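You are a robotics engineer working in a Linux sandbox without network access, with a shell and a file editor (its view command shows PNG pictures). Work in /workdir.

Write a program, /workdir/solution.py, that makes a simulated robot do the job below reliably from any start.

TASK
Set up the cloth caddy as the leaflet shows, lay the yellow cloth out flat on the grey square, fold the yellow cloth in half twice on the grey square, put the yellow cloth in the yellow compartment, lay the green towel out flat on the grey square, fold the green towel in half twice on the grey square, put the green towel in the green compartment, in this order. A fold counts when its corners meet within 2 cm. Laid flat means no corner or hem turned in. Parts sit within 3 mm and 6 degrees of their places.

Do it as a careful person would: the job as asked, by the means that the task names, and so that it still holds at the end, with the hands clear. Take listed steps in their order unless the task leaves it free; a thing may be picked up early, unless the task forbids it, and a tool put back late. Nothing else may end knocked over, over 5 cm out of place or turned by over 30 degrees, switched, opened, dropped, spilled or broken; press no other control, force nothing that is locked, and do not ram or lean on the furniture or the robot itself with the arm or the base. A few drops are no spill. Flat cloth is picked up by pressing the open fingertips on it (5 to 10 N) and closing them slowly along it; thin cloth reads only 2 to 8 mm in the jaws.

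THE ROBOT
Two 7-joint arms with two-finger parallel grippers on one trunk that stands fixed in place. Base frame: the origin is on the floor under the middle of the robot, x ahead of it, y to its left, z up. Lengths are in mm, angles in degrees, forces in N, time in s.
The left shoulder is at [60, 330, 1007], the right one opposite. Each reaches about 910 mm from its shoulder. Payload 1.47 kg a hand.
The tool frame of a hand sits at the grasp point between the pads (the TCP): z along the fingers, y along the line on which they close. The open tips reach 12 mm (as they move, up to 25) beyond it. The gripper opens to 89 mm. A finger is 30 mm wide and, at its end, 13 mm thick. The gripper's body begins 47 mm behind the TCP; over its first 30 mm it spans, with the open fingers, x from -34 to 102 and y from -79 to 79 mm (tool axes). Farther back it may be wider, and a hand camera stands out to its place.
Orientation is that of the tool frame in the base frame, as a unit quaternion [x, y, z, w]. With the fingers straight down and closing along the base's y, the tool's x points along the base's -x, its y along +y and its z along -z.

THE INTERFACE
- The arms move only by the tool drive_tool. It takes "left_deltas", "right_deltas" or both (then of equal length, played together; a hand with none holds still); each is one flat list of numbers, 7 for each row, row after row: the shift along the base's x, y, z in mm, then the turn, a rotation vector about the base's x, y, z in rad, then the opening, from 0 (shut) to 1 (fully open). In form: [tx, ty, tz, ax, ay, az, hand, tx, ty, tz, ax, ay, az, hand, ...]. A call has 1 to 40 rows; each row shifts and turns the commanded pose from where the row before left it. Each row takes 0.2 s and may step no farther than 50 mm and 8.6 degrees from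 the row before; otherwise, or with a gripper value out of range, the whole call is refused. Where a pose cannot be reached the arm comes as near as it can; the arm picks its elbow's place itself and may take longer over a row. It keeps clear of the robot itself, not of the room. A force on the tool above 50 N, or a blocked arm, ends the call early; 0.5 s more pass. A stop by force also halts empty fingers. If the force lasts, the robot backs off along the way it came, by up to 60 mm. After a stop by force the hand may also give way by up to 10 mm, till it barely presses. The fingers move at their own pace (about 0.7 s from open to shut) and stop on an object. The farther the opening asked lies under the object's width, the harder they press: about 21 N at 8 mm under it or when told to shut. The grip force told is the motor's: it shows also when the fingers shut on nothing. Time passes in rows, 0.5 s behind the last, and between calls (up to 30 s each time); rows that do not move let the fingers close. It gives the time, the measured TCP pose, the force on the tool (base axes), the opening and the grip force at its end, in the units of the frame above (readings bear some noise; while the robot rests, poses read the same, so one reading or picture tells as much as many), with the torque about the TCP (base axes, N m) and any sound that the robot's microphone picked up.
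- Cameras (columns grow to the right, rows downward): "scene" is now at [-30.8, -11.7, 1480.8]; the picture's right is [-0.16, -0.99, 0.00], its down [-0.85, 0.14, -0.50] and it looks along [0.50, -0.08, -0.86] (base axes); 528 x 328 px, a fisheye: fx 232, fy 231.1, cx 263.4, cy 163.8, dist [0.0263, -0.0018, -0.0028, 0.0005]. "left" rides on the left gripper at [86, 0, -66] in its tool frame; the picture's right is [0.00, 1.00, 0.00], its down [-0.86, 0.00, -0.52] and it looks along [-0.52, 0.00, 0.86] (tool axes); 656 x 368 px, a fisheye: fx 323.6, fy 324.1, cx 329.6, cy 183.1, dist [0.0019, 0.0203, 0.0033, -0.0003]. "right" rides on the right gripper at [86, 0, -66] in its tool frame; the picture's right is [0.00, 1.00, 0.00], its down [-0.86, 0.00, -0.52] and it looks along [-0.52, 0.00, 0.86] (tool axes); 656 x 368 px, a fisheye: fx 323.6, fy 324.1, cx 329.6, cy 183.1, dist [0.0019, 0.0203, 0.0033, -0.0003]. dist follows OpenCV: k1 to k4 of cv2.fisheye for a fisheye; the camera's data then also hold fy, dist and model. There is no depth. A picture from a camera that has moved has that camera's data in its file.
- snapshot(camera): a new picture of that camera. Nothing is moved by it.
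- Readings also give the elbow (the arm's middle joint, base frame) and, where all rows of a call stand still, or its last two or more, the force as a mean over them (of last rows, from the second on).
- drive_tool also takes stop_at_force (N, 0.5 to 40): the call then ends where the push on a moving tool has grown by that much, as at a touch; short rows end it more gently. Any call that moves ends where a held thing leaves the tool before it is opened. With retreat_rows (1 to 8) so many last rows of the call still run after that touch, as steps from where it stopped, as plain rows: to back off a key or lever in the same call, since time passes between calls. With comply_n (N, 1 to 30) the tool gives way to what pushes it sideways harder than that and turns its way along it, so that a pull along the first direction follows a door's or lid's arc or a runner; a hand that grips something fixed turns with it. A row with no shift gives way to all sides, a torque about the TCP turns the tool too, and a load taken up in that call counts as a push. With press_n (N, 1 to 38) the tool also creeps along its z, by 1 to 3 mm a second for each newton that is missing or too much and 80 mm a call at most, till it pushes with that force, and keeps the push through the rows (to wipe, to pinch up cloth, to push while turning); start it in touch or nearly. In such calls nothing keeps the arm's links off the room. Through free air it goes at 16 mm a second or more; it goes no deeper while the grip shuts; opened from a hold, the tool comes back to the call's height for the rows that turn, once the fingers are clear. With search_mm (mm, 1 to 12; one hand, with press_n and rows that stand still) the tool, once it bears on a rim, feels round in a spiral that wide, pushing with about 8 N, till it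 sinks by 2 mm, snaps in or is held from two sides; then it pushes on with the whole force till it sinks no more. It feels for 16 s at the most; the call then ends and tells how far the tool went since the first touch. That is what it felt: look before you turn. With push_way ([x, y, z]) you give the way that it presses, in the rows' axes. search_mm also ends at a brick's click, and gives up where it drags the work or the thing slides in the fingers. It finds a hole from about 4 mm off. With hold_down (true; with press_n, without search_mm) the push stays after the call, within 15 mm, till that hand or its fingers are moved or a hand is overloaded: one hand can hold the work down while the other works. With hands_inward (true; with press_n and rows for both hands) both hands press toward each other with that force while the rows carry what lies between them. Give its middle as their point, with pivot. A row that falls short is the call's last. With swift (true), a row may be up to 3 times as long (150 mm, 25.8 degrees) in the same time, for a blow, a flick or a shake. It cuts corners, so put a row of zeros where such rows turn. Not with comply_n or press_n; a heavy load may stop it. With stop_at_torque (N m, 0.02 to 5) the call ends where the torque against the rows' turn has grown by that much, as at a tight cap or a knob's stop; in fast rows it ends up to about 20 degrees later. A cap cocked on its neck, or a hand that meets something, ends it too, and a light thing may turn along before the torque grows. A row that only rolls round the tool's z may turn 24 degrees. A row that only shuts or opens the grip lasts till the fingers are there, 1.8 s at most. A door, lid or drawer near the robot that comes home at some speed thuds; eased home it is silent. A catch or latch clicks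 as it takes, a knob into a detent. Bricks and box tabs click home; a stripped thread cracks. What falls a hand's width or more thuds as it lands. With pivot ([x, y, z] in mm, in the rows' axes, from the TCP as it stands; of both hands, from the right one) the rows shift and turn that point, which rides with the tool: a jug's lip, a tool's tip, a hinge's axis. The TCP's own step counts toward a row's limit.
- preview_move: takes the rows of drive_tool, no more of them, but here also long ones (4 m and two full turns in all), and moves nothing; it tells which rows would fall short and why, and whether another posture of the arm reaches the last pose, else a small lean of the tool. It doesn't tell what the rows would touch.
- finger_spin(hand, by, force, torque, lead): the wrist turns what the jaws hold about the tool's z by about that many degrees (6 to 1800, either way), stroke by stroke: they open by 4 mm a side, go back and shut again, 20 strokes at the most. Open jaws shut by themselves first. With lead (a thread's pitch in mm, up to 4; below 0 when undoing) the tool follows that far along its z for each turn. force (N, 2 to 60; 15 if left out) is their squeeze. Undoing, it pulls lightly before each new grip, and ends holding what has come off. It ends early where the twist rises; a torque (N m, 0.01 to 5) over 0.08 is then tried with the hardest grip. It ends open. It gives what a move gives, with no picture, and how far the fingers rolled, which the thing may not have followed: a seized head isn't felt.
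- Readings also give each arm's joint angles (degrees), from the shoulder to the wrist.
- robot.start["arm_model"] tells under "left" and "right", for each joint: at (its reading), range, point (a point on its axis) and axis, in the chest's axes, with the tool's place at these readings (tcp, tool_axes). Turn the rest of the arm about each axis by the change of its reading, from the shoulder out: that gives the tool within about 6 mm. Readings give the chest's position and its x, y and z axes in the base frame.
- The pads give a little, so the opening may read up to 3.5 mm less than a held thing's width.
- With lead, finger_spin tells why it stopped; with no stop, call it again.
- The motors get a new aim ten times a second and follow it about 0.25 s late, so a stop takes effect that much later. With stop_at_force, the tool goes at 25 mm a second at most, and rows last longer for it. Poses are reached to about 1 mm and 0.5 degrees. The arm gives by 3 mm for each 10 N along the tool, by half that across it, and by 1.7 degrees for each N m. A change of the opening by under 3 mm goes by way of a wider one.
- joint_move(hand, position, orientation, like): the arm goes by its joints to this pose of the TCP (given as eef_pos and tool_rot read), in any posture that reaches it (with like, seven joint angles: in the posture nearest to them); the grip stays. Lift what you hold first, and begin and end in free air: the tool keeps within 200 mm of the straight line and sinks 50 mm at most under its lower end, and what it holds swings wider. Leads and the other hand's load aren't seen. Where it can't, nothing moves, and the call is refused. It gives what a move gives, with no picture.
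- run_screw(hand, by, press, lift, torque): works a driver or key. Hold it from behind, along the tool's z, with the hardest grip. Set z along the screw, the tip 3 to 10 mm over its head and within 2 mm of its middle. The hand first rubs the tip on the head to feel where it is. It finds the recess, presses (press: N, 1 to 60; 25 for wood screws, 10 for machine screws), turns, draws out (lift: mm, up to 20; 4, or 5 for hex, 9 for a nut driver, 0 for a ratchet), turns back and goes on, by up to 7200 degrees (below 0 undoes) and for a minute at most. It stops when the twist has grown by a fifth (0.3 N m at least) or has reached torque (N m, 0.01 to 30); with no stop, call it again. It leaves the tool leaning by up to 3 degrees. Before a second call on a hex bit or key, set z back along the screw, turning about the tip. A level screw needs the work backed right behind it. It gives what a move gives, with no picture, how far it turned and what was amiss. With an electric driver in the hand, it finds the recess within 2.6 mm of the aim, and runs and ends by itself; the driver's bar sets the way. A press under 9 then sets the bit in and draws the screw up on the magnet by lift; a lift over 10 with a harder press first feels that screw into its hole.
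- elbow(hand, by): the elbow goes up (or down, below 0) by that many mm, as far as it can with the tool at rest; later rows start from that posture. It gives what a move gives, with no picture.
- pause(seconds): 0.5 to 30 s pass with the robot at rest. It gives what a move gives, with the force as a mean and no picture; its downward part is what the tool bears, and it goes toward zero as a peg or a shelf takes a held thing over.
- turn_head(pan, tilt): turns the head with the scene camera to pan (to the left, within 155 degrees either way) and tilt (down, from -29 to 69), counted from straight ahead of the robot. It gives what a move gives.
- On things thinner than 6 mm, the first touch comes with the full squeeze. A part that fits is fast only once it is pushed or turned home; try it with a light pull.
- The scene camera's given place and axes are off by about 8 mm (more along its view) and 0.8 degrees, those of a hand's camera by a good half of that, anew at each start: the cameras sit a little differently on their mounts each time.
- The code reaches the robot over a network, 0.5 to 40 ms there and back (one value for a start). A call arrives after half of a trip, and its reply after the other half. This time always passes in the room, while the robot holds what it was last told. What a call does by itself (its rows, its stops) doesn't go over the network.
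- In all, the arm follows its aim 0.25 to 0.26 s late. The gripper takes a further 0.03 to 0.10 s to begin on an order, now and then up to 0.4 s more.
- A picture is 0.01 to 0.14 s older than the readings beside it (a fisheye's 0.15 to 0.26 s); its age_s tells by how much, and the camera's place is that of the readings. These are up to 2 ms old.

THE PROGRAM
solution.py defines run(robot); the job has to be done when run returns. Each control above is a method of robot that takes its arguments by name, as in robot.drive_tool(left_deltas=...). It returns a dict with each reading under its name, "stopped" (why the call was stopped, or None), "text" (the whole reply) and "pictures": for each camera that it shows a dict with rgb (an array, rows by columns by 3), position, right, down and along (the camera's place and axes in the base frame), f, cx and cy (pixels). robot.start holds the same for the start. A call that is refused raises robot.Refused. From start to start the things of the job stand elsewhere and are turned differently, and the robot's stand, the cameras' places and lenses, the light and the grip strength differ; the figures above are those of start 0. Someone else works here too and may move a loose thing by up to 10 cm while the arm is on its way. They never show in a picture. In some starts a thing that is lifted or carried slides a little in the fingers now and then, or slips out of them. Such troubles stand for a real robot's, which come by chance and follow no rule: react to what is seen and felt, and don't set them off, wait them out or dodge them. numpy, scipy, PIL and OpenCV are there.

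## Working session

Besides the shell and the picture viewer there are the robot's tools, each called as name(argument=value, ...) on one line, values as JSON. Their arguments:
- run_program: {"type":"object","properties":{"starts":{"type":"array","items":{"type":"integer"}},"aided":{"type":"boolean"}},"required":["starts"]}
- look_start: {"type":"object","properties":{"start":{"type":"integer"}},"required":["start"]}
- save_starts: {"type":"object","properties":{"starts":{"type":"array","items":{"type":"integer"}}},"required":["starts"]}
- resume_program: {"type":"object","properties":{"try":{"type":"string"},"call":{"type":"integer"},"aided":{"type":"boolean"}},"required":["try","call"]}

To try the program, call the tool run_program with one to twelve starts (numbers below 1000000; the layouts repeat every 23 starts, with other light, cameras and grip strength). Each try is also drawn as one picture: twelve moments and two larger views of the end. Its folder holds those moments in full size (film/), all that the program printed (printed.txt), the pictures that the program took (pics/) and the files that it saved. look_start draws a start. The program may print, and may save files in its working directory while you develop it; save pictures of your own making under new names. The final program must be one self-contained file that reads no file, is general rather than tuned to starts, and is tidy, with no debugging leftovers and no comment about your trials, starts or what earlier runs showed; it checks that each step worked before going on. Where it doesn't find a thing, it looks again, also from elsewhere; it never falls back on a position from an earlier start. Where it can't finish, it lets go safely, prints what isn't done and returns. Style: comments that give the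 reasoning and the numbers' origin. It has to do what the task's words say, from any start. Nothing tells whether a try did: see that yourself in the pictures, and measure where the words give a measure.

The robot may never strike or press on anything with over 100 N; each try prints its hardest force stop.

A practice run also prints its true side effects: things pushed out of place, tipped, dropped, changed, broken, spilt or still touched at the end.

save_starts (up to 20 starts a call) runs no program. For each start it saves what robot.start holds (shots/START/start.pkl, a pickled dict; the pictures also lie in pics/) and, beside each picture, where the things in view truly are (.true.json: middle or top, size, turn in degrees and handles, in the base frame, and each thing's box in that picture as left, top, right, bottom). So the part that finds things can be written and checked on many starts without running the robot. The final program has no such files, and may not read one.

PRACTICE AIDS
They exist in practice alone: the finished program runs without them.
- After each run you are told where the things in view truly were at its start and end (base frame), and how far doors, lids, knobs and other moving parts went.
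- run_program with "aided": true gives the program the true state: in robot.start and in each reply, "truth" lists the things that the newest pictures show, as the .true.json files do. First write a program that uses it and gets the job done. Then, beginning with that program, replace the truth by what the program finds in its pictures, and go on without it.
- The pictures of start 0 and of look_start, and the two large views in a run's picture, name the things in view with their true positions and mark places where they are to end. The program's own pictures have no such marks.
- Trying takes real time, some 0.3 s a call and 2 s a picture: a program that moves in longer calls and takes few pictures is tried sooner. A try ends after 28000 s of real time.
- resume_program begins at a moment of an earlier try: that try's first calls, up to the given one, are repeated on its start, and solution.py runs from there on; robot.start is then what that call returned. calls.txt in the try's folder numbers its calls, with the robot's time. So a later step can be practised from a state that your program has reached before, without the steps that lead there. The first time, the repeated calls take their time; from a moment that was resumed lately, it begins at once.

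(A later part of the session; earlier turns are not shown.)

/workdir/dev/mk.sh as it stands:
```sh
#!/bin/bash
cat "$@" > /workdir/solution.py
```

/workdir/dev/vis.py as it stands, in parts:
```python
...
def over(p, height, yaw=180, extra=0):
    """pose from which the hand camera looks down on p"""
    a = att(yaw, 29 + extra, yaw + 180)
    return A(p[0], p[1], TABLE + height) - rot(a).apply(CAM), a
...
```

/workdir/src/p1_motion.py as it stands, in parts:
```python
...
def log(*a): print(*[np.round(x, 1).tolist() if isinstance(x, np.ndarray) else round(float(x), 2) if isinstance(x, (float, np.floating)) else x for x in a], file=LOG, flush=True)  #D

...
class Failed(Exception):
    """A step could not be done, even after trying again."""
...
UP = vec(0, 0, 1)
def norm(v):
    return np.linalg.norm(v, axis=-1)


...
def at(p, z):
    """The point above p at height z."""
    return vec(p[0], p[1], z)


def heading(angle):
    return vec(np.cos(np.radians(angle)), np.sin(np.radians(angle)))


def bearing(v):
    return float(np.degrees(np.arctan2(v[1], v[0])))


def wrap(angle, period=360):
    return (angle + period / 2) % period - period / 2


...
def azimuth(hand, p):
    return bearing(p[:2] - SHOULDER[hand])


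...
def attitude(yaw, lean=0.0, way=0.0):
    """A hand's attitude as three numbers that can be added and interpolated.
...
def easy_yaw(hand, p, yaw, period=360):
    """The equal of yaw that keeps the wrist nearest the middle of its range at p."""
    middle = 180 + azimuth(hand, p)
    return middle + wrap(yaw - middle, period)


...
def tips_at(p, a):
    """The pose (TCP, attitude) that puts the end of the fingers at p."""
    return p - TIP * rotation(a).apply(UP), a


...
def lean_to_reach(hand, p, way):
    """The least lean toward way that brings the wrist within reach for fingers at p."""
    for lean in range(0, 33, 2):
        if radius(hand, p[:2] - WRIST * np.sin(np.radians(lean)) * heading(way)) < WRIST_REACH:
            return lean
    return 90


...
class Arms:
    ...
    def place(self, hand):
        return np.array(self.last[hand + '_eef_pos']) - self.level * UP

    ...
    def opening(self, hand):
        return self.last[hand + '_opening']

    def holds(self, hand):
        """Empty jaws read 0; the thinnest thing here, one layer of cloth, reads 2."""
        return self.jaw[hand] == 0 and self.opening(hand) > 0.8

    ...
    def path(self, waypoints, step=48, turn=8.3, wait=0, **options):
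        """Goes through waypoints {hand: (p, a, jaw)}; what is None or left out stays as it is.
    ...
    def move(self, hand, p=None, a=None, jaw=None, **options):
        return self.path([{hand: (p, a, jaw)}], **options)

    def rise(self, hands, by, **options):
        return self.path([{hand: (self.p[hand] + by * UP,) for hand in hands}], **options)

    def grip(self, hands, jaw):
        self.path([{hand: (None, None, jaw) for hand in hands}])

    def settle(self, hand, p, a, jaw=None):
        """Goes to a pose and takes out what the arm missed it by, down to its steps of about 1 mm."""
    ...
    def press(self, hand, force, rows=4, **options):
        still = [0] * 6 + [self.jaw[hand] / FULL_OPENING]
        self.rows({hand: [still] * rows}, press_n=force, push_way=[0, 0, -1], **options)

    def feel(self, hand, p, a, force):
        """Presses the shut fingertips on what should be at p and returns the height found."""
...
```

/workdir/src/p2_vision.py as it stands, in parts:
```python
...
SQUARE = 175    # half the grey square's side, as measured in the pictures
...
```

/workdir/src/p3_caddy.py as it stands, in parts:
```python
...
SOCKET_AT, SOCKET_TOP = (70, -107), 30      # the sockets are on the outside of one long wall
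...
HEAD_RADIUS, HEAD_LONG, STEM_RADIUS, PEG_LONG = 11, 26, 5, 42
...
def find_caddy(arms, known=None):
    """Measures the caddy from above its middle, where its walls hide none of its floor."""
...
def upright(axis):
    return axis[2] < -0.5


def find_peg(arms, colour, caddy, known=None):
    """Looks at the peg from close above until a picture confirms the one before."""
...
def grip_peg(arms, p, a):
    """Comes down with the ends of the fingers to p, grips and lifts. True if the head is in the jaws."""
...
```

```bash
cd /workdir/src; cat p1_motion.py
```

```text
"""Sets up the cloth caddy, then flattens, folds twice and stows the yellow cloth and the green towel.

Lengths are in mm, angles in degrees, forces in N. Places are in the base frame, except that heights
are counted from the table top. "Near" and "far" are along x, as the robot sees them.
"""
import cv2
import numpy as np
from scipy import ndimage as ndi
from scipy.optimize import least_squares
from scipy.spatial.transform import Rotation as Rot
import pickle  #D
LOG = open('log.txt', 'a')  #D
def log(*a): print(*[np.round(x, 1).tolist() if isinstance(x, np.ndarray) else round(float(x), 2) if isinstance(x, (float, np.floating)) else x for x in a], file=LOG, flush=True)  #D

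L, R = 'left', 'right'
BOTH = (L, R)
SIDE = {L: 1, R: -1}
OTHER = {L: R, R: L}

# From the robot's description.
SHOULDER = {L: (60, 330), R: (60, -330)}
FULL_OPENING = 89
TIP = 24.4                  # the shut fingertips reach this far beyond the TCP, pressed lightly
CAMERA = (86, 0, -66)       # the hand camera's place in the tool frame
CAMERA_LEAN = 29            # with the tool leaning so, the camera looks about straight down
# From its joint axes: the wrist lies this far behind the TCP, and at table height it can be
# this far from the shoulder with a little to spare.
WRIST, WRIST_REACH = 290, 706
DESK_HEIGHT = 740           # a standard desk; only the first guess, the survey feels the real height


class Failed(Exception):
    """A step could not be done, even after trying again."""


# ---------------------------------------------------------------- geometry

def vec(*numbers):
    return np.array(numbers, float)


UP = vec(0, 0, 1)


def norm(v):
    return np.linalg.norm(v, axis=-1)


def unit(v):
    return v / (norm(v) + 1e-12)


def at(p, z):
    """The point above p at height z."""
    return vec(p[0], p[1], z)


def heading(angle):
    return vec(np.cos(np.radians(angle)), np.sin(np.radians(angle)))


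def bearing(v):
    return float(np.degrees(np.arctan2(v[1], v[0])))


def wrap(angle, period=360):
    return (angle + period / 2) % period - period / 2


def cross(a, b):
    return a[..., 0] * b[..., 1] - a[..., 1] * b[..., 0]


def azimuth(hand, p):
    return bearing(p[:2] - SHOULDER[hand])


def radius(hand, p):
    return float(norm(p[:2] - SHOULDER[hand]))


def attitude(yaw, lean=0.0, way=0.0):
    """A hand's attitude as three numbers that can be added and interpolated.

    The fingers point down and close across the bearing yaw, toward which the camera looks; then
    they are swung out by lean toward the bearing way. The yaw is never wrapped, since the wrist's
    stop must not be crossed: it lies where the camera looks straight away from the shoulder.
    """
    return np.r_[yaw, lean * heading(way)]


def easy_yaw(hand, p, yaw, period=360):
    """The equal of yaw that keeps the wrist nearest the middle of its range at p."""
    middle = 180 + azimuth(hand, p)
    return middle + wrap(yaw - middle, period)


def rotation(a):
    return (Rot.from_rotvec(np.radians([a[2], -a[1], 0])) * Rot.from_euler('z', a[0], degrees=True)
            * Rot.from_quat([0, 1, 0, 0]))


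def attitude_of(rot, near_yaw):
    fingers = rot.apply(UP)
    a = attitude(0, np.degrees(np.arccos(np.clip(-fingers[2], -1, 1))), bearing(fingers))
    a[0] = near_yaw + wrap(-bearing((rotation(a).inv() * rot).apply([1, 0, 0])) - near_yaw)
    return a


def tips_at(p, a):
    """The pose (TCP, attitude) that puts the end of the fingers at p."""
    return p - TIP * rotation(a).apply(UP), a


def camera_over(p, height, yaw=180, more_lean=0):
    """The pose (TCP, attitude) from which the hand camera looks down on p."""
    a = attitude(yaw, CAMERA_LEAN + more_lean, yaw + 180)
    return at(p, height) - rotation(a).apply(CAMERA), a


def swung(pose, pivot, axis, angle):
    """The pose (TCP, attitude) turned by angle about an axis through pivot."""
    turn = Rot.from_rotvec(np.radians(angle) * axis)
    return pivot + turn.apply(pose[0] - pivot), attitude_of(turn * rotation(pose[1]), pose[1][0])


def lean_to_reach(hand, p, way):
    """The least lean toward way that brings the wrist within reach for fingers at p."""
    for lean in range(0, 33, 2):
        if radius(hand, p[:2] - WRIST * np.sin(np.radians(lean)) * heading(way)) < WRIST_REACH:
            return lean
    return 90


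# A waiting hand hangs in front of its shoulder, clear of the table and of the other arm.
PARK = {L: (vec(430, 400, 260), attitude(190)), R: (vec(430, -400, 260), attitude(170))}


# ---------------------------------------------------------------- motion

class Arms:
    """Turns waypoints into rows for drive_tool and keeps each hand's aim: p, a and jaw (in mm)."""

    def __init__(self, robot):
        self.robot, self.last = robot, robot.start
        self.level = DESK_HEIGHT
        self.mount = {camera: np.zeros(6) for camera in (L, R, 'scene')}
        self.p, self.a, self.jaw = {}, {}, {}
        self.calls = self.shots = 0  #D
        for hand in BOTH:
            # The last joint tells how far the wrist is wound up.
            wound = SIDE[hand] * self.last[hand + '_joint angles'][6]
            self.a[hand] = attitude(180 + azimuth(hand, self.place(hand)) + wound)
            self.jaw[hand] = FULL_OPENING
            self.sync(hand)

    def place(self, hand):
        return np.array(self.last[hand + '_eef_pos']) - self.level * UP

    def turned(self, hand):
        return Rot.from_quat(self.last[hand + '_tool_rot'])

    def opening(self, hand):
        return self.last[hand + '_opening']

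    def holds(self, hand):
        """Empty jaws read 0; the thinnest thing here, one layer of cloth, reads 2."""
        return self.jaw[hand] == 0 and self.opening(hand) > 0.8

    def sync(self, hand):
        self.p[hand] = self.place(hand)
        self.a[hand] = attitude_of(self.turned(hand), self.a[hand][0])

    def view(self, camera):
        reply = self.robot.snapshot(camera=camera)
        self.calls += 1; self.shots += 1; self.truth = {t['name']: t for t in reply.get('truth', [])}  #D
        pickle.dump(dict(pic=reply['pictures'][camera], level=self.level, mount=self.mount[camera], truth=self.truth, last={k: v for k, v in self.last.items() if k not in ('pictures', 'truth')}), open(f'snap_{self.shots:03d}_{camera}.pkl', 'wb'))  #D
        return View(reply['pictures'][camera], self.level, self.mount[camera])

    def rows(self, rows, **options):
        """Plays {hand: rows}. True if they ran to their end and the hands arrived."""
        for first in range(0, len(next(iter(rows.values()))), 40):
            deltas = {hand + '_deltas': np.ravel(rows[hand][first:first + 40]).astype(float).tolist() for hand in rows}
            self.last = self.robot.drive_tool(**deltas, **options)
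            self.calls += 1  #D
            if 'sound' in self.last['text'].lower() or 'heard' in self.last['text'].lower(): log('   SOUND', [l for l in self.last['text'].split('\n') if 'sound' in l.lower() or 'heard' in l.lower()])  #D
            if self.last['stopped']:
                if 'as much as was asked' not in self.last['stopped']: log('   STOP', self.calls, self.last['stopped'])  #D
                break
        arrived = not self.last['stopped']
        for hand in rows:
            off = np.degrees((self.turned(hand) * rotation(self.a[hand]).inv()).magnitude())
            short = norm(self.place(hand) - self.p[hand]) > 12 or off > 3
            if short and not self.last['stopped'] and 'press_n' not in options: log('   SHORT', self.calls, hand, self.p[hand], self.a[hand], self.place(hand), off, self.last[hand + '_joint angles'])  #D
            if short or self.last['stopped'] or 'press_n' in options:
                self.sync(hand)
            arrived &= not short
        return arrived

    def path(self, waypoints, step=48, turn=8.3, wait=0, **options):
        """Goes through waypoints {hand: (p, a, jaw)}; what is None or left out stays as it is.

        step and turn are the most for one row, just under drive_tool's limits; wait adds still rows.
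        """
        hands = [hand for hand in BOTH if any(hand in w for w in waypoints)]
        rows = {hand: [] for hand in hands}
        for w in waypoints:
            goal = {}
            for hand in hands:
                given = (*w.get(hand, ()), None, None, None)
                now = (self.p[hand], self.a[hand], self.jaw[hand])
                goal[hand] = [old if new is None else new for old, new in zip(now, given)]
            n = max(1, *(int(np.ceil(norm(goal[hand][0] - self.p[hand]) / step - 1e-6)) for hand in hands))
            while True:
                turns = {}
                for hand in hands:
                    stages = [rotation(a) for a in np.linspace(self.a[hand], goal[hand][1], n + 1)]
                    turns[hand] = [(b * a.inv()).as_rotvec() for a, b in zip(stages, stages[1:])]
                most = np.degrees(norm(np.array(list(turns.values()))).max())
                if most <= turn:
                    break
                n = max(n + 1, int(n * most / turn))
            for hand in hands:
                p, a, jaw = goal[hand]
                rows[hand] += [[*(p - self.p[hand]) / n, *t, jaw / FULL_OPENING] for t in turns[hand]]
                self.p[hand], self.a[hand], self.jaw[hand] = p, a, jaw
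        for hand in hands:
            rows[hand] += [[0] * 6 + [self.jaw[hand] / FULL_OPENING]] * wait
        return self.rows(rows, **options)

    def move(self, hand, p=None, a=None, jaw=None, **options):
        return self.path([{hand: (p, a, jaw)}], **options)

    def rise(self, hands, by, **options):
        return self.path([{hand: (self.p[hand] + by * UP,) for hand in hands}], **options)

    def grip(self, hands, jaw):
        self.path([{hand: (None, None, jaw) for hand in hands}])

    def settle(self, hand, p, a, jaw=None):
        """Goes to a pose and takes out what the arm missed it by, down to its steps of about 1 mm."""
        arrived = self.move(hand, p, a, jaw, wait=2)
        for _ in range(3):
            if not arrived or norm(self.place(hand) - p) < 1:
                break
            self.sync(hand)
            arrived = self.move(hand, p, a, wait=1)
        return arrived

    def press(self, hand, force, rows=4, **options):
        still = [0] * 6 + [self.jaw[hand] / FULL_OPENING]
        self.rows({hand: [still] * rows}, press_n=force, push_way=[0, 0, -1], **options)

    def feel(self, hand, p, a, force):
        """Presses the shut fingertips on what should be at p and returns the height found."""
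        self.path([{hand: (*tips_at(p + 35 * UP, a), 0)}, {hand: tips_at(p + 7 * UP, a)}])
        self.move(hand, *tips_at(p - 7 * UP, a), step=2, stop_at_force=3)
        if self.last['stopped']:
            self.press(hand, force)
        height = (self.place(hand) + TIP * self.turned(hand).apply(UP))[2]
        log('   feel', p, height, self.last[hand + '_ft_force'])  #D
        self.rise([hand], 35)
        return height

    def look(self, hand, p, height, yaw=180, more_lean=0):
        """A hand's picture of p from above; the still rows outlast the picture's lag of 0.26 s."""
        jaw = 0 if self.holds(hand) else FULL_OPENING
        self.path([{hand: (*camera_over(p, height, yaw, more_lean), jaw), OTHER[hand]: PARK[OTHER[hand]]}], wait=3)
        return self.view(hand)

    def untwist(self, hand):
        """Long turns can leave the elbow swung aside, where the arm soon runs out of reach."""
        joints = self.last[hand + '_joint angles']
        if abs(joints[2]) > 50 or abs(joints[4]) > 75:
            plain = [azimuth(hand, self.p[hand]), 10, 0, 100, 0, 60, 0]
            try:
                self.last = self.robot.joint_move(hand=hand, position=(self.p[hand] + self.level * UP).tolist(),
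                                                  orientation=rotation(self.a[hand]).as_quat().tolist(), like=plain)
            except self.robot.Refused:
                log('   untwist refused', hand, joints)  #D
                return
            self.calls += 1; log('   untwist', hand, joints, self.last[hand + '_joint angles'])  #D
            self.sync(hand)
```

```bash
cd /workdir/src; cat p2_vision.py; cat m_caddy.py
```

```text
# ---------------------------------------------------------------- pictures

class View:
    """A picture with its fisheye camera; mount corrects the camera's place (mm) and axes (degrees)."""

    def __init__(self, picture, level, mount):
        self.picture, self.rgb = picture, np.asarray(picture['rgb'])
        axes = Rot.from_matrix(np.array([picture['right'], picture['down'], picture['along']], float).T)
        self.eye = np.array(picture['position']) - level * UP + axes.apply(mount[:3])
        self.axes = (axes * Rot.from_rotvec(np.radians(mount[3:]))).as_matrix()
        self.focal, self.centre = vec(picture['f'], picture['fy']), vec(picture['cx'], picture['cy'])

    def bend(self, angle):
        return angle * np.polyval([*self.picture['dist'][::-1], 1], angle * angle)

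    def project(self, points):
        q = (points - self.eye) @ self.axes
        r = norm(q[..., :2]) + 1e-9
        angle = np.minimum(np.arctan2(r, q[..., 2]), 1.7)   # the lens model holds only in front
        return q[..., :2] * (self.bend(angle) / r)[..., None] * self.focal + self.centre

    def ray(self, pixels):
        d = (pixels - self.centre) / self.focal
        angle = r = norm(d) + 1e-9
        for _ in range(6):
            angle = angle - (self.bend(angle) - r)
        return np.concatenate([d * (np.sin(angle) / r)[..., None], np.cos(angle)[..., None]], -1) @ self.axes.T

    def onto(self, pixels, z):
        """Where the pixels' rays meet the height z, as x and y."""
        d = self.ray(pixels)
        return (self.eye + d * ((z - self.eye[2]) / d[..., 2])[..., None])[..., :2]

    def shows(self, pixels):
        return np.all((pixels > 4) & (pixels < np.array(self.rgb.shape[1::-1]) - 5), -1)

    def sample(self, image, xy, z):
        pixels = self.project(np.dstack([xy, np.full(xy.shape[:2], z)])).astype(np.float32)
        return cv2.remap(image, pixels[..., 0], pixels[..., 1], cv2.INTER_LINEAR)

    def plan(self, image, grid, z):
        """The image as seen straight from above, true to scale for things at height z."""
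        return self.sample(image, grid.points, z)

    def whiteness(self):
        """Brightness, less twice the colour: high for the square, the caddy and the divider."""
        rgb = self.rgb.astype(np.float32)
        return np.maximum(2 * rgb.min(-1) - rgb.max(-1), 0)

    def chroma(self, colour):
        """Mixes in proportion across an edge, so it places edges well; but it varies with the light."""
        r, g, b = np.moveaxis(self.rgb.astype(np.float32), -1, 0)
        return (r + g) / 2 - b if colour == 'yellow' else g - (r + b) / 2

    def colourness(self, colour):
        """About 1 on the colour and 0 off it, in light or shade: ratios, scaled by the cloths' own."""
        r, g, b = np.moveaxis(cv2.GaussianBlur(self.rgb, (0, 0), 0.7).astype(np.float32), -1, 0)
        if colour == 'yellow':
            return np.where((g > 0.62 * r) & (r > 0.95 * g), (np.minimum(r, 1.2 * g) - b) / (r + 12), 0) / 0.8
        return (g - np.maximum(r, 0.9 * b)) / (g + 10) / 0.42

    def edge(self, image, starts, z, way, reach):
        """The pixels where the image falls most steeply along way, within reach of each start."""
        t = np.arange(-reach, reach + 0.1, 0.25)
        profiles = self.sample(image, starts[:, None] + t[:, None] * way, z)
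        fall = -ndi.gaussian_filter1d(profiles, 3, axis=1, order=1, mode='nearest')
        k, each = np.clip(fall.argmax(1), 1, len(t) - 2), np.arange(len(starts))
        before, peak, after = fall[each, k - 1], fall[each, k], fall[each, k + 1]
        shift = t[k] + 0.125 * (before - after) / np.minimum(before - 2 * peak + after, -1e-6)
        pixels = self.project(np.c_[starts + shift[:, None] * way, np.full(len(starts), z)])
        peak *= self.shows(pixels) & (np.abs(shift) < reach - 1)
        return pixels[peak > 0.55 * max(np.percentile(peak, 90), 2 * np.median(np.abs(fall)))]


class Grid:
    """The places of a plan's pixels: up is +x, left is +y."""

    def __init__(self, centre, half, mm=1.0):
        self.centre, self.mm = centre[:2], mm
        self.half = np.round(np.broadcast_to(half, 2) / mm).astype(int)
        rows, columns = np.indices(2 * self.half + 1)
        self.points = self.xy(np.dstack([columns, rows]))

    def xy(self, pixels):
        return self.centre - (pixels[..., ::-1] - self.half) * self.mm

    def blobs(self, mask, least, most=np.inf):
        """The mask's connected parts with an area (mm2) in that range, each as a mask."""
        labels, _ = ndi.label(mask)
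        areas = np.bincount(labels.ravel()) * self.mm ** 2
        return [labels == k for k in range(1, len(areas)) if least < areas[k] < most]

    def middle(self, mask):
        return self.points[mask].mean(0)


def oblong(points):
    """The smallest rectangle round the points: its middle, length, width and bearing."""
    middle, (a, b), angle = cv2.minAreaRect(points.astype(np.float32))
    return vec(*middle), max(a, b), min(a, b), angle + 90 * (b > a)


# ---------------------------------------------------------------- the square, and the cameras' mounts

SQUARE = 175    # half the grey square's side, as measured in the pictures


def spot_square(view, near, reach):
    """The middle of the square: the place that is bright just inside all four sides, dark outside."""
    grid = Grid(near, np.add(reach, SQUARE + 30), 2.5)
    plan = np.log(view.plan(view.whiteness(), grid, 0) + 10)
    slack = view.eye[2] / 40    # an uncalibrated camera's errors grow with its distance
    inner, outer, band = (int(mm / grid.mm) for mm in (SQUARE - slack, SQUARE + slack, 1.6 * SQUARE))
    contrasts = []
    for axis in (0, 1):
        bands = ndi.uniform_filter1d(ndi.uniform_filter1d(plan, 4, axis), band, 1 - axis)
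        contrasts += [np.roll(bands, way * inner, axis) - np.roll(bands, way * outer, axis) for way in (1, -1)]
    score = np.min(contrasts, 0) + np.mean(contrasts, 0)
    score[np.any(np.abs(grid.points - near) > reach, -1)] = 0
    return grid.points.reshape(-1, 2)[score.argmax()] if score.max() > 0.6 else None


def fit_mounts(pictures, centre, level):
    """Finds the hand cameras' mounting errors, such that all pictures show one and the same square.

    The unknowns: the square's x, y, turn and half side, then six for each camera.
    """
    def view(x, hand, picture):
        return View(picture, level, x[4:10] if hand == L else x[10:])

    def misses(x):
        out = [(view(x, hand, picture).onto(pixels, 0) - x[:2]) @ heading(x[2] + side) - x[3]
               for hand, picture, side, pixels in seen]
        # A weak pull toward no error, at about three times the errors that the description gives.
        return np.r_[np.concatenate(out), x[4:] / np.tile([12, 12, 12, 1.5, 1.5, 1.5], 2)]

    x = np.r_[centre, 0, SQUARE, np.zeros(12)]
    for reach in (22, 6, 3):
        seen = []
        for hand, picture in pictures:
            v = view(x, hand, picture)
            for side in (0, 90, 180, 270):
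                out, along = heading(x[2] + side), heading(x[2] + side + 90)
                starts = x[:2] + out * x[3] + np.linspace(-160, 160, 33)[:, None] * along
                seen.append((hand, picture, side, v.edge(v.whiteness(), starts, 0, out, reach)))
        fit = least_squares(misses, x, loss='cauchy', f_scale=reach / 6, x_scale='jac')
        x = fit.x
    log('mounts', np.round(x, 2).tolist(), np.median(np.abs(fit.fun)), len(fit.fun))  #D
    return x, np.median(np.abs(fit.fun))


def scene_views(arms):
    """Pictures of the whole table with the hands out of the way, the head turned anew for each."""
    arms.path([PARK], wait=2)
    yield arms.view('scene')
    for pan in (0, -25, 25):
        arms.robot.turn_head(pan=pan, tilt=55)
        arms.robot.pause(seconds=0.5)
        yield arms.view('scene')


def survey(arms):
    """Finds the square and the table's height, and calibrates the hand cameras on the square."""
    for scene in scene_views(arms):
        square = spot_square(scene, vec(600, 0), (250, 450))
        if square is not None:
            square = spot_square(arms.look(L, square, 440), square, 50)
        if square is None:
            continue
        arms.path([PARK])
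        arms.level += arms.feel(R, at(square - (60, 60), 0), attitude(200), 4)
        log('level', arms.level)  #D
        for hand in BOTH:
            arms.sync(hand)
        # High and low, slanted and turned both ways: so each error shows differently.
        poses = ((-140, 140, 140, 0, 0), (-40, 60, 330, 65, -22), (110, 140, 230, 0, -22), (0, 0, 440, 0, 0), (-60, 90, 330, -80, -10))
        pictures = [(hand, arms.look(hand, square + (x, SIDE[hand] * y), z, 180 + SIDE[hand] * turn, lean).picture)
                    for hand in (R, L) for x, y, z, turn, lean in poses[hand == L:]]
        x, miss = fit_mounts(pictures, square, arms.level)
        if miss < 0.8:
            arms.mount.update({L: x[4:10], R: x[10:]})
            return x[:2]
    raise Failed('the grey square was not found')


def run(robot):
    arms = Arms(robot)
    try:
        square = survey(arms); log('square', square, 't', arms.last['time'])
        caddy = find_caddy(arms)
        caddy = set_divider(arms, caddy); log('DIVIDER done', arms.last['time'])
        for colour in END:
            caddy = set_peg(arms, colour, caddy, square); log('PEG done', colour, arms.last['time'])
    except Failed as e:
        log('FAILED', e); print('FAILED', e)
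    arms.look(R, caddy.point(0, -110), 300, 90)
    log([(n, t.get('centre'), t.get('tilt'), t.get('yaw'), t.get('foot_top_z')) for n, t in arms.truth.items() if 'peg' in n or n in ('divider', 'cloth caddy')])
```

```bash
cd /workdir/src; cat p3_caddy.py
```

```text
# ---------------------------------------------------------------- the caddy and its parts

# Sizes measured in calibrated pictures. The caddy's own x runs from its yellow to its green end.
END = {'yellow': -1, 'green': 1}
FLOOR, WALL = 4, 45
PATCH_AT, PATCH_HALF = 93.3, (79, 78)       # the compartments' coloured floors
SOCKET_AT, SOCKET_TOP = (70, -107), 30      # the sockets are on the outside of one long wall
DIVIDER_LONG, DIVIDER_HIGH = 178, 50
REST_FLOOR = 5                              # the divider stands this high in its slotted rest
HEAD_RADIUS, HEAD_LONG, STEM_RADIUS, PEG_LONG = 11, 26, 5, 42


class Caddy:
    def __init__(self, centre, turn):
        self.centre, self.turn = centre, turn

    def point(self, x, y):
        return self.centre + x * heading(self.turn) + y * heading(self.turn + 90)

    def compartment(self, colour):
        return self.point(END[colour] * PATCH_AT, 0)

    def socket(self, colour):
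        return self.point(END[colour] * SOCKET_AT[0], SOCKET_AT[1])

    def covers(self, xy, margin=0):
        """Whether xy lies within the outer walls, which measure 376 by 188."""
        d = xy - self.centre
        return (np.abs(d @ heading(self.turn)) < 188 + margin) & (np.abs(d @ heading(self.turn + 90)) < 94 + margin)


def spot_caddy(view, near, reach):
    """A yellow and a green patch side by side, at the distance of the caddy's floors."""
    grid = Grid(near, reach, 2.5)
    found = [[grid.middle(blob) for blob in grid.blobs(view.plan(view.colourness(colour), grid, FLOOR) > 0.5, 9000, 36000)]
             for colour in END]
    pairs = [(abs(norm(green - yellow) - 2 * PATCH_AT), yellow, green) for yellow in found[0] for green in found[1]]
    for off, yellow, green in sorted(pairs, key=lambda pair: pair[0]):
        # Between the floors runs a light strip; between two heaps of cloth there is dark table.
        strip = view.sample(view.whiteness(), np.linspace(yellow, green, 60)[None], FLOOR)
        if off < 30 and strip.max() > 0.45 * np.percentile(view.whiteness(), 90):
            return Caddy((yellow + green) / 2, bearing(green - yellow))
    return None


def fit_caddy(view, caddy):
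    """Places the caddy by the eight edges of its coloured floors."""
    x = np.r_[caddy.centre, caddy.turn]
    for reach in (14, 4):
        edges = []
        for colour in END:
            for side in (0, 90, 180, 270):
                out, half = heading(x[2] + side), PATCH_HALF[side // 90 % 2]
                starts = Caddy(x[:2], x[2]).compartment(colour) + out * half
                starts = starts + np.linspace(-68, 68, 18)[:, None] * heading(x[2] + side + 90)
                edges.append((colour, side, half, view.onto(view.edge(view.chroma(colour), starts, FLOOR, out, reach), FLOOR)))
        # The fourth unknown, a scale, takes up what the camera's height is off by.
        fit = least_squares(lambda x: np.concatenate([
            (x[:2] + (points - x[:2]) * x[3] - Caddy(x[:2], x[2]).compartment(colour)) @ heading(x[2] + side) - half
            for colour, side, half, points in edges]), np.r_[x, 1], loss='cauchy', f_scale=reach / 8)
        x = fit.x[:3]
    log('caddy', np.round(fit.x, 3).tolist(), np.median(np.abs(fit.fun)), len(fit.fun))  #D
    return Caddy(x[:2], x[2]) if len(fit.fun) > 40 and np.median(np.abs(fit.fun)) < 1 else None


def find_caddy(arms, known=None):
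    """Measures the caddy from above its middle, where its walls hide none of its floor."""
    def guesses():
        yield known
        for scene in scene_views(arms):
            yield spot_caddy(scene, vec(620, 0), (330, 800))

    for caddy in guesses():
        for _ in range(3 if caddy else 0):
            view = arms.look(R, caddy.centre, 300, easy_yaw(R, caddy.centre, caddy.turn + 270))
            caddy = spot_caddy(view, caddy.centre, 330)
            caddy = caddy and fit_caddy(view, caddy)
            if caddy is None:
                break
            if norm(caddy.centre - view.eye[:2]) < 30:
                return caddy
    raise Failed('the caddy was not found')


def search_views(arms, caddy):
    """Pictures of the table round the caddy, first of the side on which its parts are laid out."""
    for x, y, yaw in ((0, -230, 90), (80, -230, 180), (-110, -230, 180), (0, -60, 90), (-40, -400, 120), (0, 200, 200)):
        p = caddy.centre + (x, y)
        yield arms.look(R, p, 340, easy_yaw(R, p, yaw))


def spot_divider(view, caddy):
    """The middle and bearing of the divider's top edge, and the width of what shows of it."""
    top = REST_FLOOR + DIVIDER_HIGH
    grid = Grid(view.eye, (view.eye[2] - top) * 0.9, 0.5)
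    white = view.plan(view.whiteness(), grid, top)
    table = np.percentile(white[white > 0], 25)
    # An edge lies halfway between the table and the brightest spot near it.
    mask = (white > 1.8 * table) & (white > (table + ndi.maximum_filter(white, 13)) / 2)
    for blob in grid.blobs(mask, 400, 9000):
        middle, length, width, angle = oblong(grid.points[blob])
        if abs(length - DIVIDER_LONG) < 12 and width < 45 and not caddy.covers(middle, 15):
            log('divider', middle, length, width, angle)  #D
            return middle, angle, width
    return None


def find_divider(arms, caddy):
    """Looks from where only the top edge shows, in the attitude in which the hand will grip."""
    for view in search_views(arms, caddy):
        found = spot_divider(view, caddy)
        for _ in range(4):
            if found is None:
                break
            middle, yaw = found[0], easy_yaw(R, found[0], found[1], 180)
            found = spot_divider(arms.look(R, middle, 250, yaw), caddy)
            if found and found[2] < 7 and norm(found[0] - middle) < 6:
                return found[0], easy_yaw(R, found[0], found[1], 180)
    raise Failed('the divider was not found standing in its rest')


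def divider_seated(arms, caddy):
    """Pushes the divider home near both ends and checks the height of its top there."""
    heights = [arms.feel(R, at(caddy.point(0, y), FLOOR + DIVIDER_HIGH), attitude(180 + caddy.turn), 10) for y in (50, -50)]
    return np.abs(np.subtract(heights, FLOOR + DIVIDER_HIGH)).max() < 3


def holding_divider(p, bottom, yaw):
    """The hand's pose on the divider. The ends of the fingers go 26 below its top, 8 above the rest."""
    return tips_at(at(p, bottom + DIVIDER_HIGH - 26), attitude(yaw, CAMERA_LEAN, yaw + 180))


def insert_divider(arms, caddy):
    """Slips the held divider into its slots, one end first. True if it went down to the floor.

    It has 1 mm of play at each end, no more than the arm's steps. So one lower corner dips into its
    slot well clear of the wall and then slides up to the wall; that leaves all the play to the other.
    """
    yaw = easy_yaw(R, caddy.centre, caddy.turn + 270)
    axis = at(heading(caddy.turn), 0)

    def pose(x, y, z, tilt, turn=0):
        corner = at(caddy.point(x, y - DIVIDER_LONG / 2), z)
        return swung(swung(holding_divider(caddy.point(x, y), z, yaw), corner, axis, tilt), corner, UP, turn)

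    for x in (0, 1.5, -1.5, 3, -3):
        if not arms.settle(R, *pose(x, 4, WALL + 14, 7)):
            return False
        entered = arms.move(R, *pose(x, 4, WALL - 7, 7), step=1.5, stop_at_force=3)
        log('  dip', x, entered, arms.place(R) - pose(x, 4, WALL, 7)[0], arms.last['right_ft_force'], arms.last['right_wrist_torque'])  #D
        if entered:
            break
    else:
        return False
    for turn in (0, 0.6, -0.6, 1.2, -1.2):
        arms.move(R, *pose(x, -2, WALL - 7, 7, turn), step=2)
        entered = arms.path([{R: pose(x, -2, WALL - 7, 0, turn)}, {R: pose(x, -2, WALL - 14, 0, turn)}], step=1.5, stop_at_force=3)
        log('  level', turn, entered, arms.place(R) - pose(x, -2, WALL, 0)[0], arms.a[R], arms.last['right_ft_force'], arms.last['right_wrist_torque'])  #D
        if entered:
            arms.move(R, *pose(x, -1, FLOOR - 2, 0, turn), step=3, stop_at_force=6)
            log('  down', arms.place(R) - pose(x, -1, FLOOR, 0)[0], arms.last['right_ft_force'], arms.last['right_wrist_torque'])  #D
            return True
    return False


def set_divider(arms, caddy):
    for _ in range(3):
        middle, yaw = find_divider(arms, caddy)
        # The fingers keep the lean of the look, so the camera's errors are the same as over the caddy.
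        arms.settle(R, *holding_divider(middle, REST_FLOOR + 40, yaw), 30)
        if arms.move(R, *holding_divider(middle, REST_FLOOR, yaw), stop_at_force=5):
            arms.grip([R], 0)
        log('  grip', arms.opening(R), arms.last['right_ft_force'], arms.last['right_wrist_torque'], arms.place(R) - arms.p[R])  #D
        arms.path([{R: (arms.p[R] + 16 * UP,)}], step=6)
        arms.rise([R], 85)
        if not arms.holds(R):
            continue
        for _ in range(3):
            caddy = find_caddy(arms, caddy)
            if insert_divider(arms, caddy) or not arms.holds(R):
                break
            arms.rise([R], 60)
        arms.grip([R], 24)
        arms.rise([R], 60)
        caddy = find_caddy(arms, caddy)
        if divider_seated(arms, caddy):
            return caddy
    raise Failed('the divider is not in its slots')


def peg_outlines(view, colour):
    """The outlines (pixels) of all patches of that colour that are about as large as a peg."""
    chroma = view.chroma(colour)
    labels, _ = ndi.label(view.colourness(colour) > 0.5)
    for k, box in enumerate(ndi.find_objects(labels), 1):
        corner = np.array([box[1].start, box[0].start]) - 4
        end = np.array([box[1].stop, box[0].stop]) + 4
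        if corner.min() < 0 or end[0] > labels.shape[1] or end[1] > labels.shape[0] or not 16 < (end - corner).max() < 170:
            continue
        # Enlarged four times and cut halfway up each edge, for a fraction of a pixel.
        part = np.s_[corner[1]:end[1], corner[0]:end[0]]
        near = ndi.binary_dilation(labels[part] == k, iterations=2)
        large = cv2.resize(chroma[part] * near, None, fx=4, fy=4, interpolation=cv2.INTER_CUBIC)
        mask = (large > ndi.maximum_filter(large, 17) / 2) & (large > large.max() / 5)
        line = max(cv2.findContours(mask.astype(np.uint8), cv2.RETR_EXTERNAL, cv2.CHAIN_APPROX_NONE)[0], key=len)
        yield (line[::max(1, len(line) // 50), 0] + 0.5) / 4 - 0.5 + corner


def fit_peg(view, pixels, pose, start):
    """Fits pose(x) = (middle of the head's top, axis toward the stem) so that the outline's rays graze the peg."""
    rays = view.ray(pixels)

    def misses(x):
        top, axis = pose(x)
        depths = (rays @ (top + PEG_LONG / 2 * axis - view.eye))[:, None] + np.arange(-26, 26.1, 0.5)
        q = view.eye + depths[..., None] * rays[:, None] - top
        along = q @ axis
        across = norm(q - along[..., None] * axis)
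        gaps = []
        for thick, long in ((HEAD_RADIUS, HEAD_LONG), (STEM_RADIUS, PEG_LONG)):
            u, w = across - thick, np.maximum(-along, along - long)
            gaps.append(np.minimum(np.maximum(u, w), 0) + np.hypot(np.maximum(u, 0), np.maximum(w, 0)))
        return np.min(gaps, (0, 2))

    fit = least_squares(misses, start, loss='soft_l1', f_scale=0.5, diff_step=None, max_nfev=25)
    return (np.abs(fit.fun).mean(), *pose(fit.x))


def spot_peg(view, colour, caddy):
    """The peg as (top, axis), standing or lying, whichever explains an outline best."""
    fits = []
    for pixels in peg_outlines(view, colour):
        p = view.onto(pixels.mean(0), 20)
        area = cv2.contourArea(view.onto(pixels, 20).astype(np.float32))
        if not 200 < area < 1700 or norm(p - view.eye[:2]) > 1.1 * view.eye[2]:
            continue
        tops = [PEG_LONG] + [SOCKET_TOP + HEAD_LONG] * bool(norm(p - caddy.socket(colour)) < 35)
        fits += [fit_peg(view, pixels, lambda x: (at(x, z), -UP), view.onto(pixels.mean(0), z - 13)) for z in tops]
        z = HEAD_RADIUS + FLOOR * caddy.covers(p)
        p, _, _, angle = oblong(view.onto(pixels, z))
        fits += [fit_peg(view, pixels, lambda x: (at(x, z), at(heading(x[2]), 0)), np.r_[p - 20 * heading(way), way])
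                 for way in angle + np.arange(0, 360, 90)]
    if not fits:
        return None
    miss, top, axis = min(fits, key=lambda fit: fit[0])
    log('peg', colour, miss, top, axis, np.round([f[0] for f in fits], 2).tolist())  #D
    return (top, axis) if miss < 1.2 else None


def upright(axis):
    return axis[2] < -0.5


def find_peg(arms, colour, caddy, known=None):
    """Looks at the peg from close above until a picture confirms the one before."""
    def guesses():
        yield known
        for view in search_views(arms, caddy):
            yield spot_peg(view, colour, caddy)

    for peg in guesses():
        for _ in range(3 if peg else 0):
            middle = peg[0] + HEAD_LONG / 2 * peg[1]
            peg = spot_peg(arms.look(R, middle, 210, easy_yaw(R, middle, 180 + azimuth(R, middle))), colour, caddy)
            if peg is None:
                break
            if norm(peg[0][:2] + HEAD_LONG / 2 * peg[1][:2] - middle[:2]) < 15:
                return peg
    raise Failed(f'the {colour} peg was not found')


def grip_peg(arms, p, a):
    """Comes down with the ends of the fingers to p, grips and lifts. True if the head is in the jaws."""
    arms.path([{R: (*tips_at(at(p, 80), a), 38)}])
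    arms.settle(R, *tips_at(p + 32 * UP, a))
    if arms.move(R, *tips_at(p, a), stop_at_force=4):
        arms.grip([R], 0)
    log('  grip', arms.opening(R), arms.last['right_ft_force'], arms.place(R) - arms.p[R])  #D
    if not abs(arms.opening(R) - 2 * HEAD_RADIUS) < 5:
        arms.grip([R], 38)
    arms.rise([R], 90, step=30, wait=3)
    return arms.holds(R)


def peg_in_hand(arms, colour):
    """The held peg's top and axis in the tool frame. The jaws keep it parallel to their pads."""
    view, turned, tcp = arms.view(R), arms.turned(R), arms.place(R)

    def pose(x):
        axis = vec(np.sin(np.radians(x[3])), 0, np.cos(np.radians(x[3])))
        return tcp + turned.apply(x[:3] - HEAD_LONG / 2 * axis), turned.apply(axis)

    pads = view.project(tcp + 20 * turned.apply(UP))
    fits = [fit_peg(view, pixels, pose, [0, 0, 20, tilt]) for pixels in peg_outlines(view, colour)
            if norm(pixels.mean(0) - pads) < 70 for tilt in (-10, 35)]
    if not fits:
        return None
    miss, top, axis = min(fits, key=lambda fit: fit[0])
    log('  in hand', miss, turned.inv().apply(top + 13 * axis - tcp), np.degrees(np.arcsin(turned.inv().apply(axis)[0])))  #D
    return (turned.inv().apply(top - tcp), turned.inv().apply(axis)) if miss < 1.2 else None


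def lay_peg_on_square(arms, top, axis, square):
    """Takes a lying peg to free ground, stem pointing away, where the hand has room to lean far over."""
    p = top + 17 * axis     # between the head's middle and the peg's, to stay clear of things at either end
    yaw = easy_yaw(R, p, bearing(axis), 180)
    a = attitude(yaw, lean_to_reach(R, p, yaw + 180), yaw + 180)
    low = 3 + 15 * np.sin(np.radians(norm(a[1:])))     # a finger's lower corner, 15 from its middle, stays 3 high
    if not grip_peg(arms, at(p, top[2] - HEAD_RADIUS + low), a):
        return None
    # Of the two ways round, one would wind the wrist to its stop; a peg turned 50 degrees off serves too.
    goal = square + (40, -40)
    way = min((azimuth(R, goal) + off for off in (0, 50, -50)),
              key=lambda way: max(abs(wrap(yaw + way - bearing(axis) - 180 - azimuth(R, goal))), 131))
    turn = easy_yaw(R, goal, yaw + way - bearing(axis)) - yaw
    a = attitude(yaw + turn, norm(a[1:]), yaw + turn + 180)
    if arms.path([{R: tips_at(at(goal, 100), a)}, {R: tips_at(at(goal, low + 12), a)}]):
        arms.move(R, *tips_at(at(goal, low - 3), a), step=2, stop_at_force=2)
    arms.grip([R], 38)
    arms.rise([R], 60)
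    return at(goal - 17 * heading(way), HEAD_RADIUS), at(heading(way), 0)


def insert_peg(arms, held, caddy, colour):
    """Lowers the held peg's stem into its socket. True if it went in."""
    top, axis = held
    # The fingers close along the wall and lean toward it, just so far that the peg hangs plumb.
    tilt = np.degrees(np.arctan2(axis[0], axis[2]))
    socket = caddy.socket(colour)
    a = attitude(easy_yaw(R, socket, caddy.turn + (90 if tilt > 0 else 270)), abs(tilt), caddy.turn + 90)

    def stem_at(z):
        return at(socket, z + PEG_LONG) - rotation(a).apply(top), a

    arms.path([{R: (at(arms.p[R], max(arms.p[R][2], 150)),)}, {R: stem_at(SOCKET_TOP + 70)}])
    if not (arms.holds(R) and arms.settle(R, *stem_at(SOCKET_TOP + 5))):
        return False
    arms.view(R)  #D
    arms.move(R, *stem_at(SOCKET_TOP - 8), step=1, stop_at_force=3)
    log('  down', arms.place(R) - stem_at(SOCKET_TOP)[0], arms.last['right_ft_force'], arms.last['right_wrist_torque'])  #D
    if arms.last['stopped']:
        arms.press(R, 9, search_mm=4)
        log('  searched', arms.place(R) - stem_at(SOCKET_TOP)[0], arms.last['right_ft_force'], arms.last['text'][:300])  #D
    return arms.p[R][2] < stem_at(SOCKET_TOP - 6)[0][2]


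def set_peg(arms, colour, caddy, square):
    peg = None
    for _ in range(7):
        top, axis = peg = find_peg(arms, colour, caddy, peg)
        seat = at(caddy.socket(colour), SOCKET_TOP + HEAD_LONG)
        if upright(axis) and norm(top[:2] - seat[:2]) < 4:
            if abs(arms.feel(R, seat, attitude(180 + caddy.turn), 12) - seat[2]) < 3:
                return caddy
            continue
        if upright(axis):
            # Leaning as in the look. The ends of the fingers come just below the head's middle and a
            # little back, which will keep their corners off the caddy's wall and the socket.
            yaw = 180 + azimuth(R, top)
            gripped = grip_peg(arms, top - 14 * UP + at(heading(yaw), 0), attitude(yaw, CAMERA_LEAN, yaw + 180))
        elif np.abs(top[:2] - square).max() < SQUARE - 60 and abs(wrap(bearing(axis) - azimuth(R, top))) < 70:
            # Setting it up takes a quarter turn, split 58 here and 32 at the socket, where the camera
            # will be on the lower side and must clear the table.
            a = attitude(easy_yaw(R, top, bearing(axis) + 180), 58, bearing(axis))
            gripped = grip_peg(arms, at(top + 14 * axis, 15), a)
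        else:
            peg = lay_peg_on_square(arms, top, axis, square)
            continue
        for _ in range(3 if gripped else 0):
            held = peg_in_hand(arms, colour)
            if held is None or insert_peg(arms, held, caddy, colour):
                break
            arms.rise([R], 70)
            if not arms.holds(R):
                break
            caddy = find_caddy(arms, caddy)
            arms.look(R, caddy.point(0, -200), 250)
        arms.grip([R], 34)
        arms.rise([R], 70)
        peg = seat, -UP
    raise Failed(f'the {colour} peg is not in its socket')
```

```bash
cd /workdir/src; python3 - <<'EOF'
s=open('p3_caddy.py').read()
i=s.index('def grip_peg(')
s=s[:i]+'''def grip_peg(arms, p, a):
    """Comes down with the ends of the fingers to p, grips and lifts. True if the head is in the jaws."""
    arms.path([{R: (*tips_at(at(p, 90), a), 38)}])
    arms.settle(R, *tips_at(p + 32 * UP, a))
    if arms.move(R, *tips_at(p, a), stop_at_force=4):
        arms.grip([R], 0)
    log('  grip', arms.opening(R), arms.last['right_ft_force'], arms.place(R) - arms.p[R])  #D
    if not abs(arms.opening(R) - 2 * HEAD_RADIUS) < 5:
        arms.grip([R], 38)
    arms.rise([R], 70, step=30, wait=1)
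    return arms.holds(R)


def set_down(arms, p, a):
    """Lowers the held peg till it touches, with the ends of the fingers at about p, and lets go."""
    if arms.path([{R: tips_at(at(p, p[2] + 70), a)}]) and arms.settle(R, *tips_at(p + 12 * UP, a)):
        arms.move(R, *tips_at(p - 2 * UP, a), step=1, stop_at_force=2.5)
    log('  set down', arms.place(R) - tips_at(p, a)[0], arms.opening(R), arms.last['right_ft_force'])  #D
    arms.grip([R], 40)
    arms.rise([R], 70, step=25)


def free_ground(square):
    """A place on the square, which is still empty, where the right hand can lean either way."""
    return square + (-60, -90)


def lay_peg_on_square(arms, top, axis, square):
    """Takes a lying peg to free ground, stem pointing away, where the hand has room to lean far over."""
    p = top + 17 * axis     # between the head's middle and the peg's, to stay clear of things at either end
    yaw = easy_yaw(R, p, bearing(axis), 180)
    a = attitude(yaw, lean_to_reach(R, p, yaw + 180), yaw + 180)
    low = 2 + 15 * np.sin(np.radians(norm(a[1:])))     # a finger's lower corner, 15 from its middle, stays 2 high
    if not grip_peg(arms, at(p, top[2] - HEAD_RADIUS + low), a):
        return None
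    # Of the two ways round, one would wind the wrist to its stop; a peg turned 50 degrees off serves too.
    goal = free_ground(square) + (110, 0)
    way = min((azimuth(R, goal) + off for off in (0, 50, -50)),
              key=lambda way: max(abs(wrap(yaw + way - bearing(axis) - 180 - azimuth(R, goal))), 131))
    yaw = easy_yaw(R, goal, yaw + way - bearing(axis))
    set_down(arms, at(goal, low), attitude(yaw, norm(a[1:]), yaw + 180))
    return at(goal - 17 * heading(way), HEAD_RADIUS), at(heading(way), 0)


def stand_peg_up(arms, top, axis, square):
    """The quarter turn is split: 58 degrees at the grip, and 32 after it, when the camera is the low side."""
    yaw = easy_yaw(R, top, bearing(axis) + 180)
    if not grip_peg(arms, at(top + 14 * axis, 15), attitude(yaw, 58, yaw + 180)):
        return None
    goal = free_ground(square)
    yaw = 180 + azimuth(R, goal)
    set_down(arms, at(goal - 4 * heading(yaw), PEG_LONG - 14), attitude(yaw, 32, yaw))
    return at(goal, PEG_LONG), -UP


def insert_peg(arms, caddy, colour, holding):
    """Lowers the held peg's stem into its socket. True if it went in."""
    # The fingers close along the wall, and lean toward it if they lean at all.
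    socket = caddy.socket(colour)
    yaw = easy_yaw(R, socket, caddy.turn + 270)

    def stem_at(depth):
        return tips_at(*holding(at(socket, SOCKET_TOP - depth + PEG_LONG), yaw))

    def depth():
        return stem_at(0)[0][2] - arms.place(R)[2]

    if not (arms.move(R, *stem_at(-70)) and arms.settle(R, *stem_at(-12)) and arms.holds(R)):
        return False
    # The hole has 0.5 of play and no chamfer, so mostly the stem meets the rim and has to feel for it.
    arms.move(R, *stem_at(9), step=1.5, stop_at_force=3)
    touched = depth()
    log('  plumb', arms.place(R) - stem_at(0)[0], arms.last['right_ft_force'])  #D
    if touched < 5:
        arms.press(R, 6, search_mm=4)
        log('  searched', arms.place(R) - stem_at(0)[0], arms.last['right_ft_force'], arms.opening(R))  #D
        return depth() > touched + 7
    arms.move(R, *stem_at(PEG_LONG - HEAD_LONG), step=1.5, stop_at_force=4)
    return True


def carry_peg_to_socket(arms, top, caddy, colour, square):
    """Returns the caddy as last measured and where the peg should now be, if that is known."""
    lean = lean_to_reach(R, top, azimuth(R, top))

    def holding(top, yaw):
        # Nearly the whole head lies between the pads, or it would swivel there. They sit 5 off its
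        # middle, which keeps their edges off the caddy's wall.
        return top - 21 * UP + 5 * at(heading(yaw), 0), attitude(yaw, lean, yaw + 180)

    if not grip_peg(arms, *holding(top, 180 + azimuth(R, top))):
        return caddy, None
    for _ in range(2):
        caddy = find_caddy(arms, caddy)
        if not arms.holds(R):
            return caddy, None
        if insert_peg(arms, caddy, colour, holding):
            arms.grip([R], 34)
            arms.rise([R], 70)
            caddy = find_caddy(arms, caddy)
            return caddy, (at(caddy.socket(colour), SOCKET_TOP + HEAD_LONG), -UP)
        arms.rise([R], 70, step=20)
    # It may have turned in the fingers: put down, it can be gripped afresh.
    top = at(free_ground(square), PEG_LONG)
    set_down(arms, *holding(top, 180 + azimuth(R, top)))
    return find_caddy(arms, caddy), (top, -UP)


def set_peg(arms, colour, caddy, square):
    peg = None
    for _ in range(10):
        top, axis = find_peg(arms, colour, caddy, peg)
        if upright(axis):
            seat = at(caddy.socket(colour), SOCKET_TOP + HEAD_LONG)
            if norm(top[:2] - seat[:2]) < 5:
                top[2] = arms.feel(R, seat, attitude(180 + caddy.turn), 10)
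                if abs(top[2] - seat[2]) < 2.5:
                    return caddy
            caddy, peg = carry_peg_to_socket(arms, top, caddy, colour, square)
        elif np.abs(top[:2] - square).max() < SQUARE - 60 and abs(wrap(bearing(axis) - azimuth(R, top))) < 70:
            peg = stand_peg_up(arms, top, axis, square)
        else:
            peg = lay_peg_on_square(arms, top, axis, square)
    raise Failed(f'the {colour} peg is not in its socket')
'''
open('p3_caddy.py','w').write(s)
s=open('p1_motion.py').read()
s=s.replace("""        self.path([{hand: (*tips_at(p + 35 * UP, a), 0)}, {hand: tips_at(p + 7 * UP, a)}])
        self.move(hand, *tips_at(p - 7 * UP, a), step=2, stop_at_force=3)""","""        self.path([{hand: (*tips_at(p + 50 * UP, a), 0)}, {hand: tips_at(p + 20 * UP, a)}], wait=1)
        self.move(hand, *tips_at(p - 7 * UP, a), step=2.5, stop_at_force=3)""")
open('p1_motion.py','w').write(s)
EOF
../dev/mk.sh p1_motion.py p2_vision.py p3_caddy.py m_caddy.py; python3 -c "import ast;ast.parse(open('/workdir/solution.py').read())"
```

```text
(no output)
```

```bash
cd /workdir/src; python3 - <<'EOF'
s=open('p3_caddy.py').read()
s=s.replace("""    if not (arms.move(R, *stem_at(-70)) and arms.settle(R, *stem_at(-12)) and arms.holds(R)):
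        return False
""","""    above = arms.move(R, *stem_at(-45), wait=1) and arms.move(R, *stem_at(-12), stop_at_force=4)
    if not (above and arms.settle(R, *stem_at(-12)) and arms.holds(R)):
        return False
""")
s=s.replace("""    for _ in range(2):
        caddy = find_caddy(arms, caddy)
        if not arms.holds(R):
            return caddy, None
        if insert_peg(arms, caddy, colour, holding):
            arms.grip([R], 34)
            arms.rise([R], 70)
            caddy = find_caddy(arms, caddy)
            return caddy, (at(caddy.socket(colour), SOCKET_TOP + HEAD_LONG), -UP)
        arms.rise([R], 70, step=20)
    # It may have turned in the fingers: put down, it can be gripped afresh.
    top = at(free_ground(square), PEG_LONG)
    set_down(arms, *holding(top, 180 + azimuth(R, top)))
    return find_caddy(arms, caddy), (top, -UP)
""","""    for _ in range(2):
        inserted = insert_peg(arms, caddy, colour, holding)
        if inserted:
            arms.grip([R], 34)
        arms.rise([R], 70, step=20)
        caddy = find_caddy(arms, caddy)     # it is light, and a touch may have shifted it
        if inserted or not arms.holds(R):
            return caddy, (at(caddy.socket(colour), SOCKET_TOP + HEAD_LONG), -UP)
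    # The peg may have turned in the fingers: put down, it can be gripped afresh.
    top = at(free_ground(square), PEG_LONG)
    set_down(arms, *holding(top, 180 + azimuth(R, top)))
    return caddy, (top, -UP)
""")
s=s.replace("arms.rise([R], 70, step=30, wait=1)\n    return arms.holds(R)","arms.rise([R], 85, step=30, wait=1)\n    return arms.holds(R)")
open('p3_caddy.py','w').write(s)
EOF
../dev/mk.sh p1_motion.py p2_vision.py p3_caddy.py m_caddy.py; python3 -c "import ast;ast.parse(open('/workdir/solution.py').read())"
```

```text
(no output)
```

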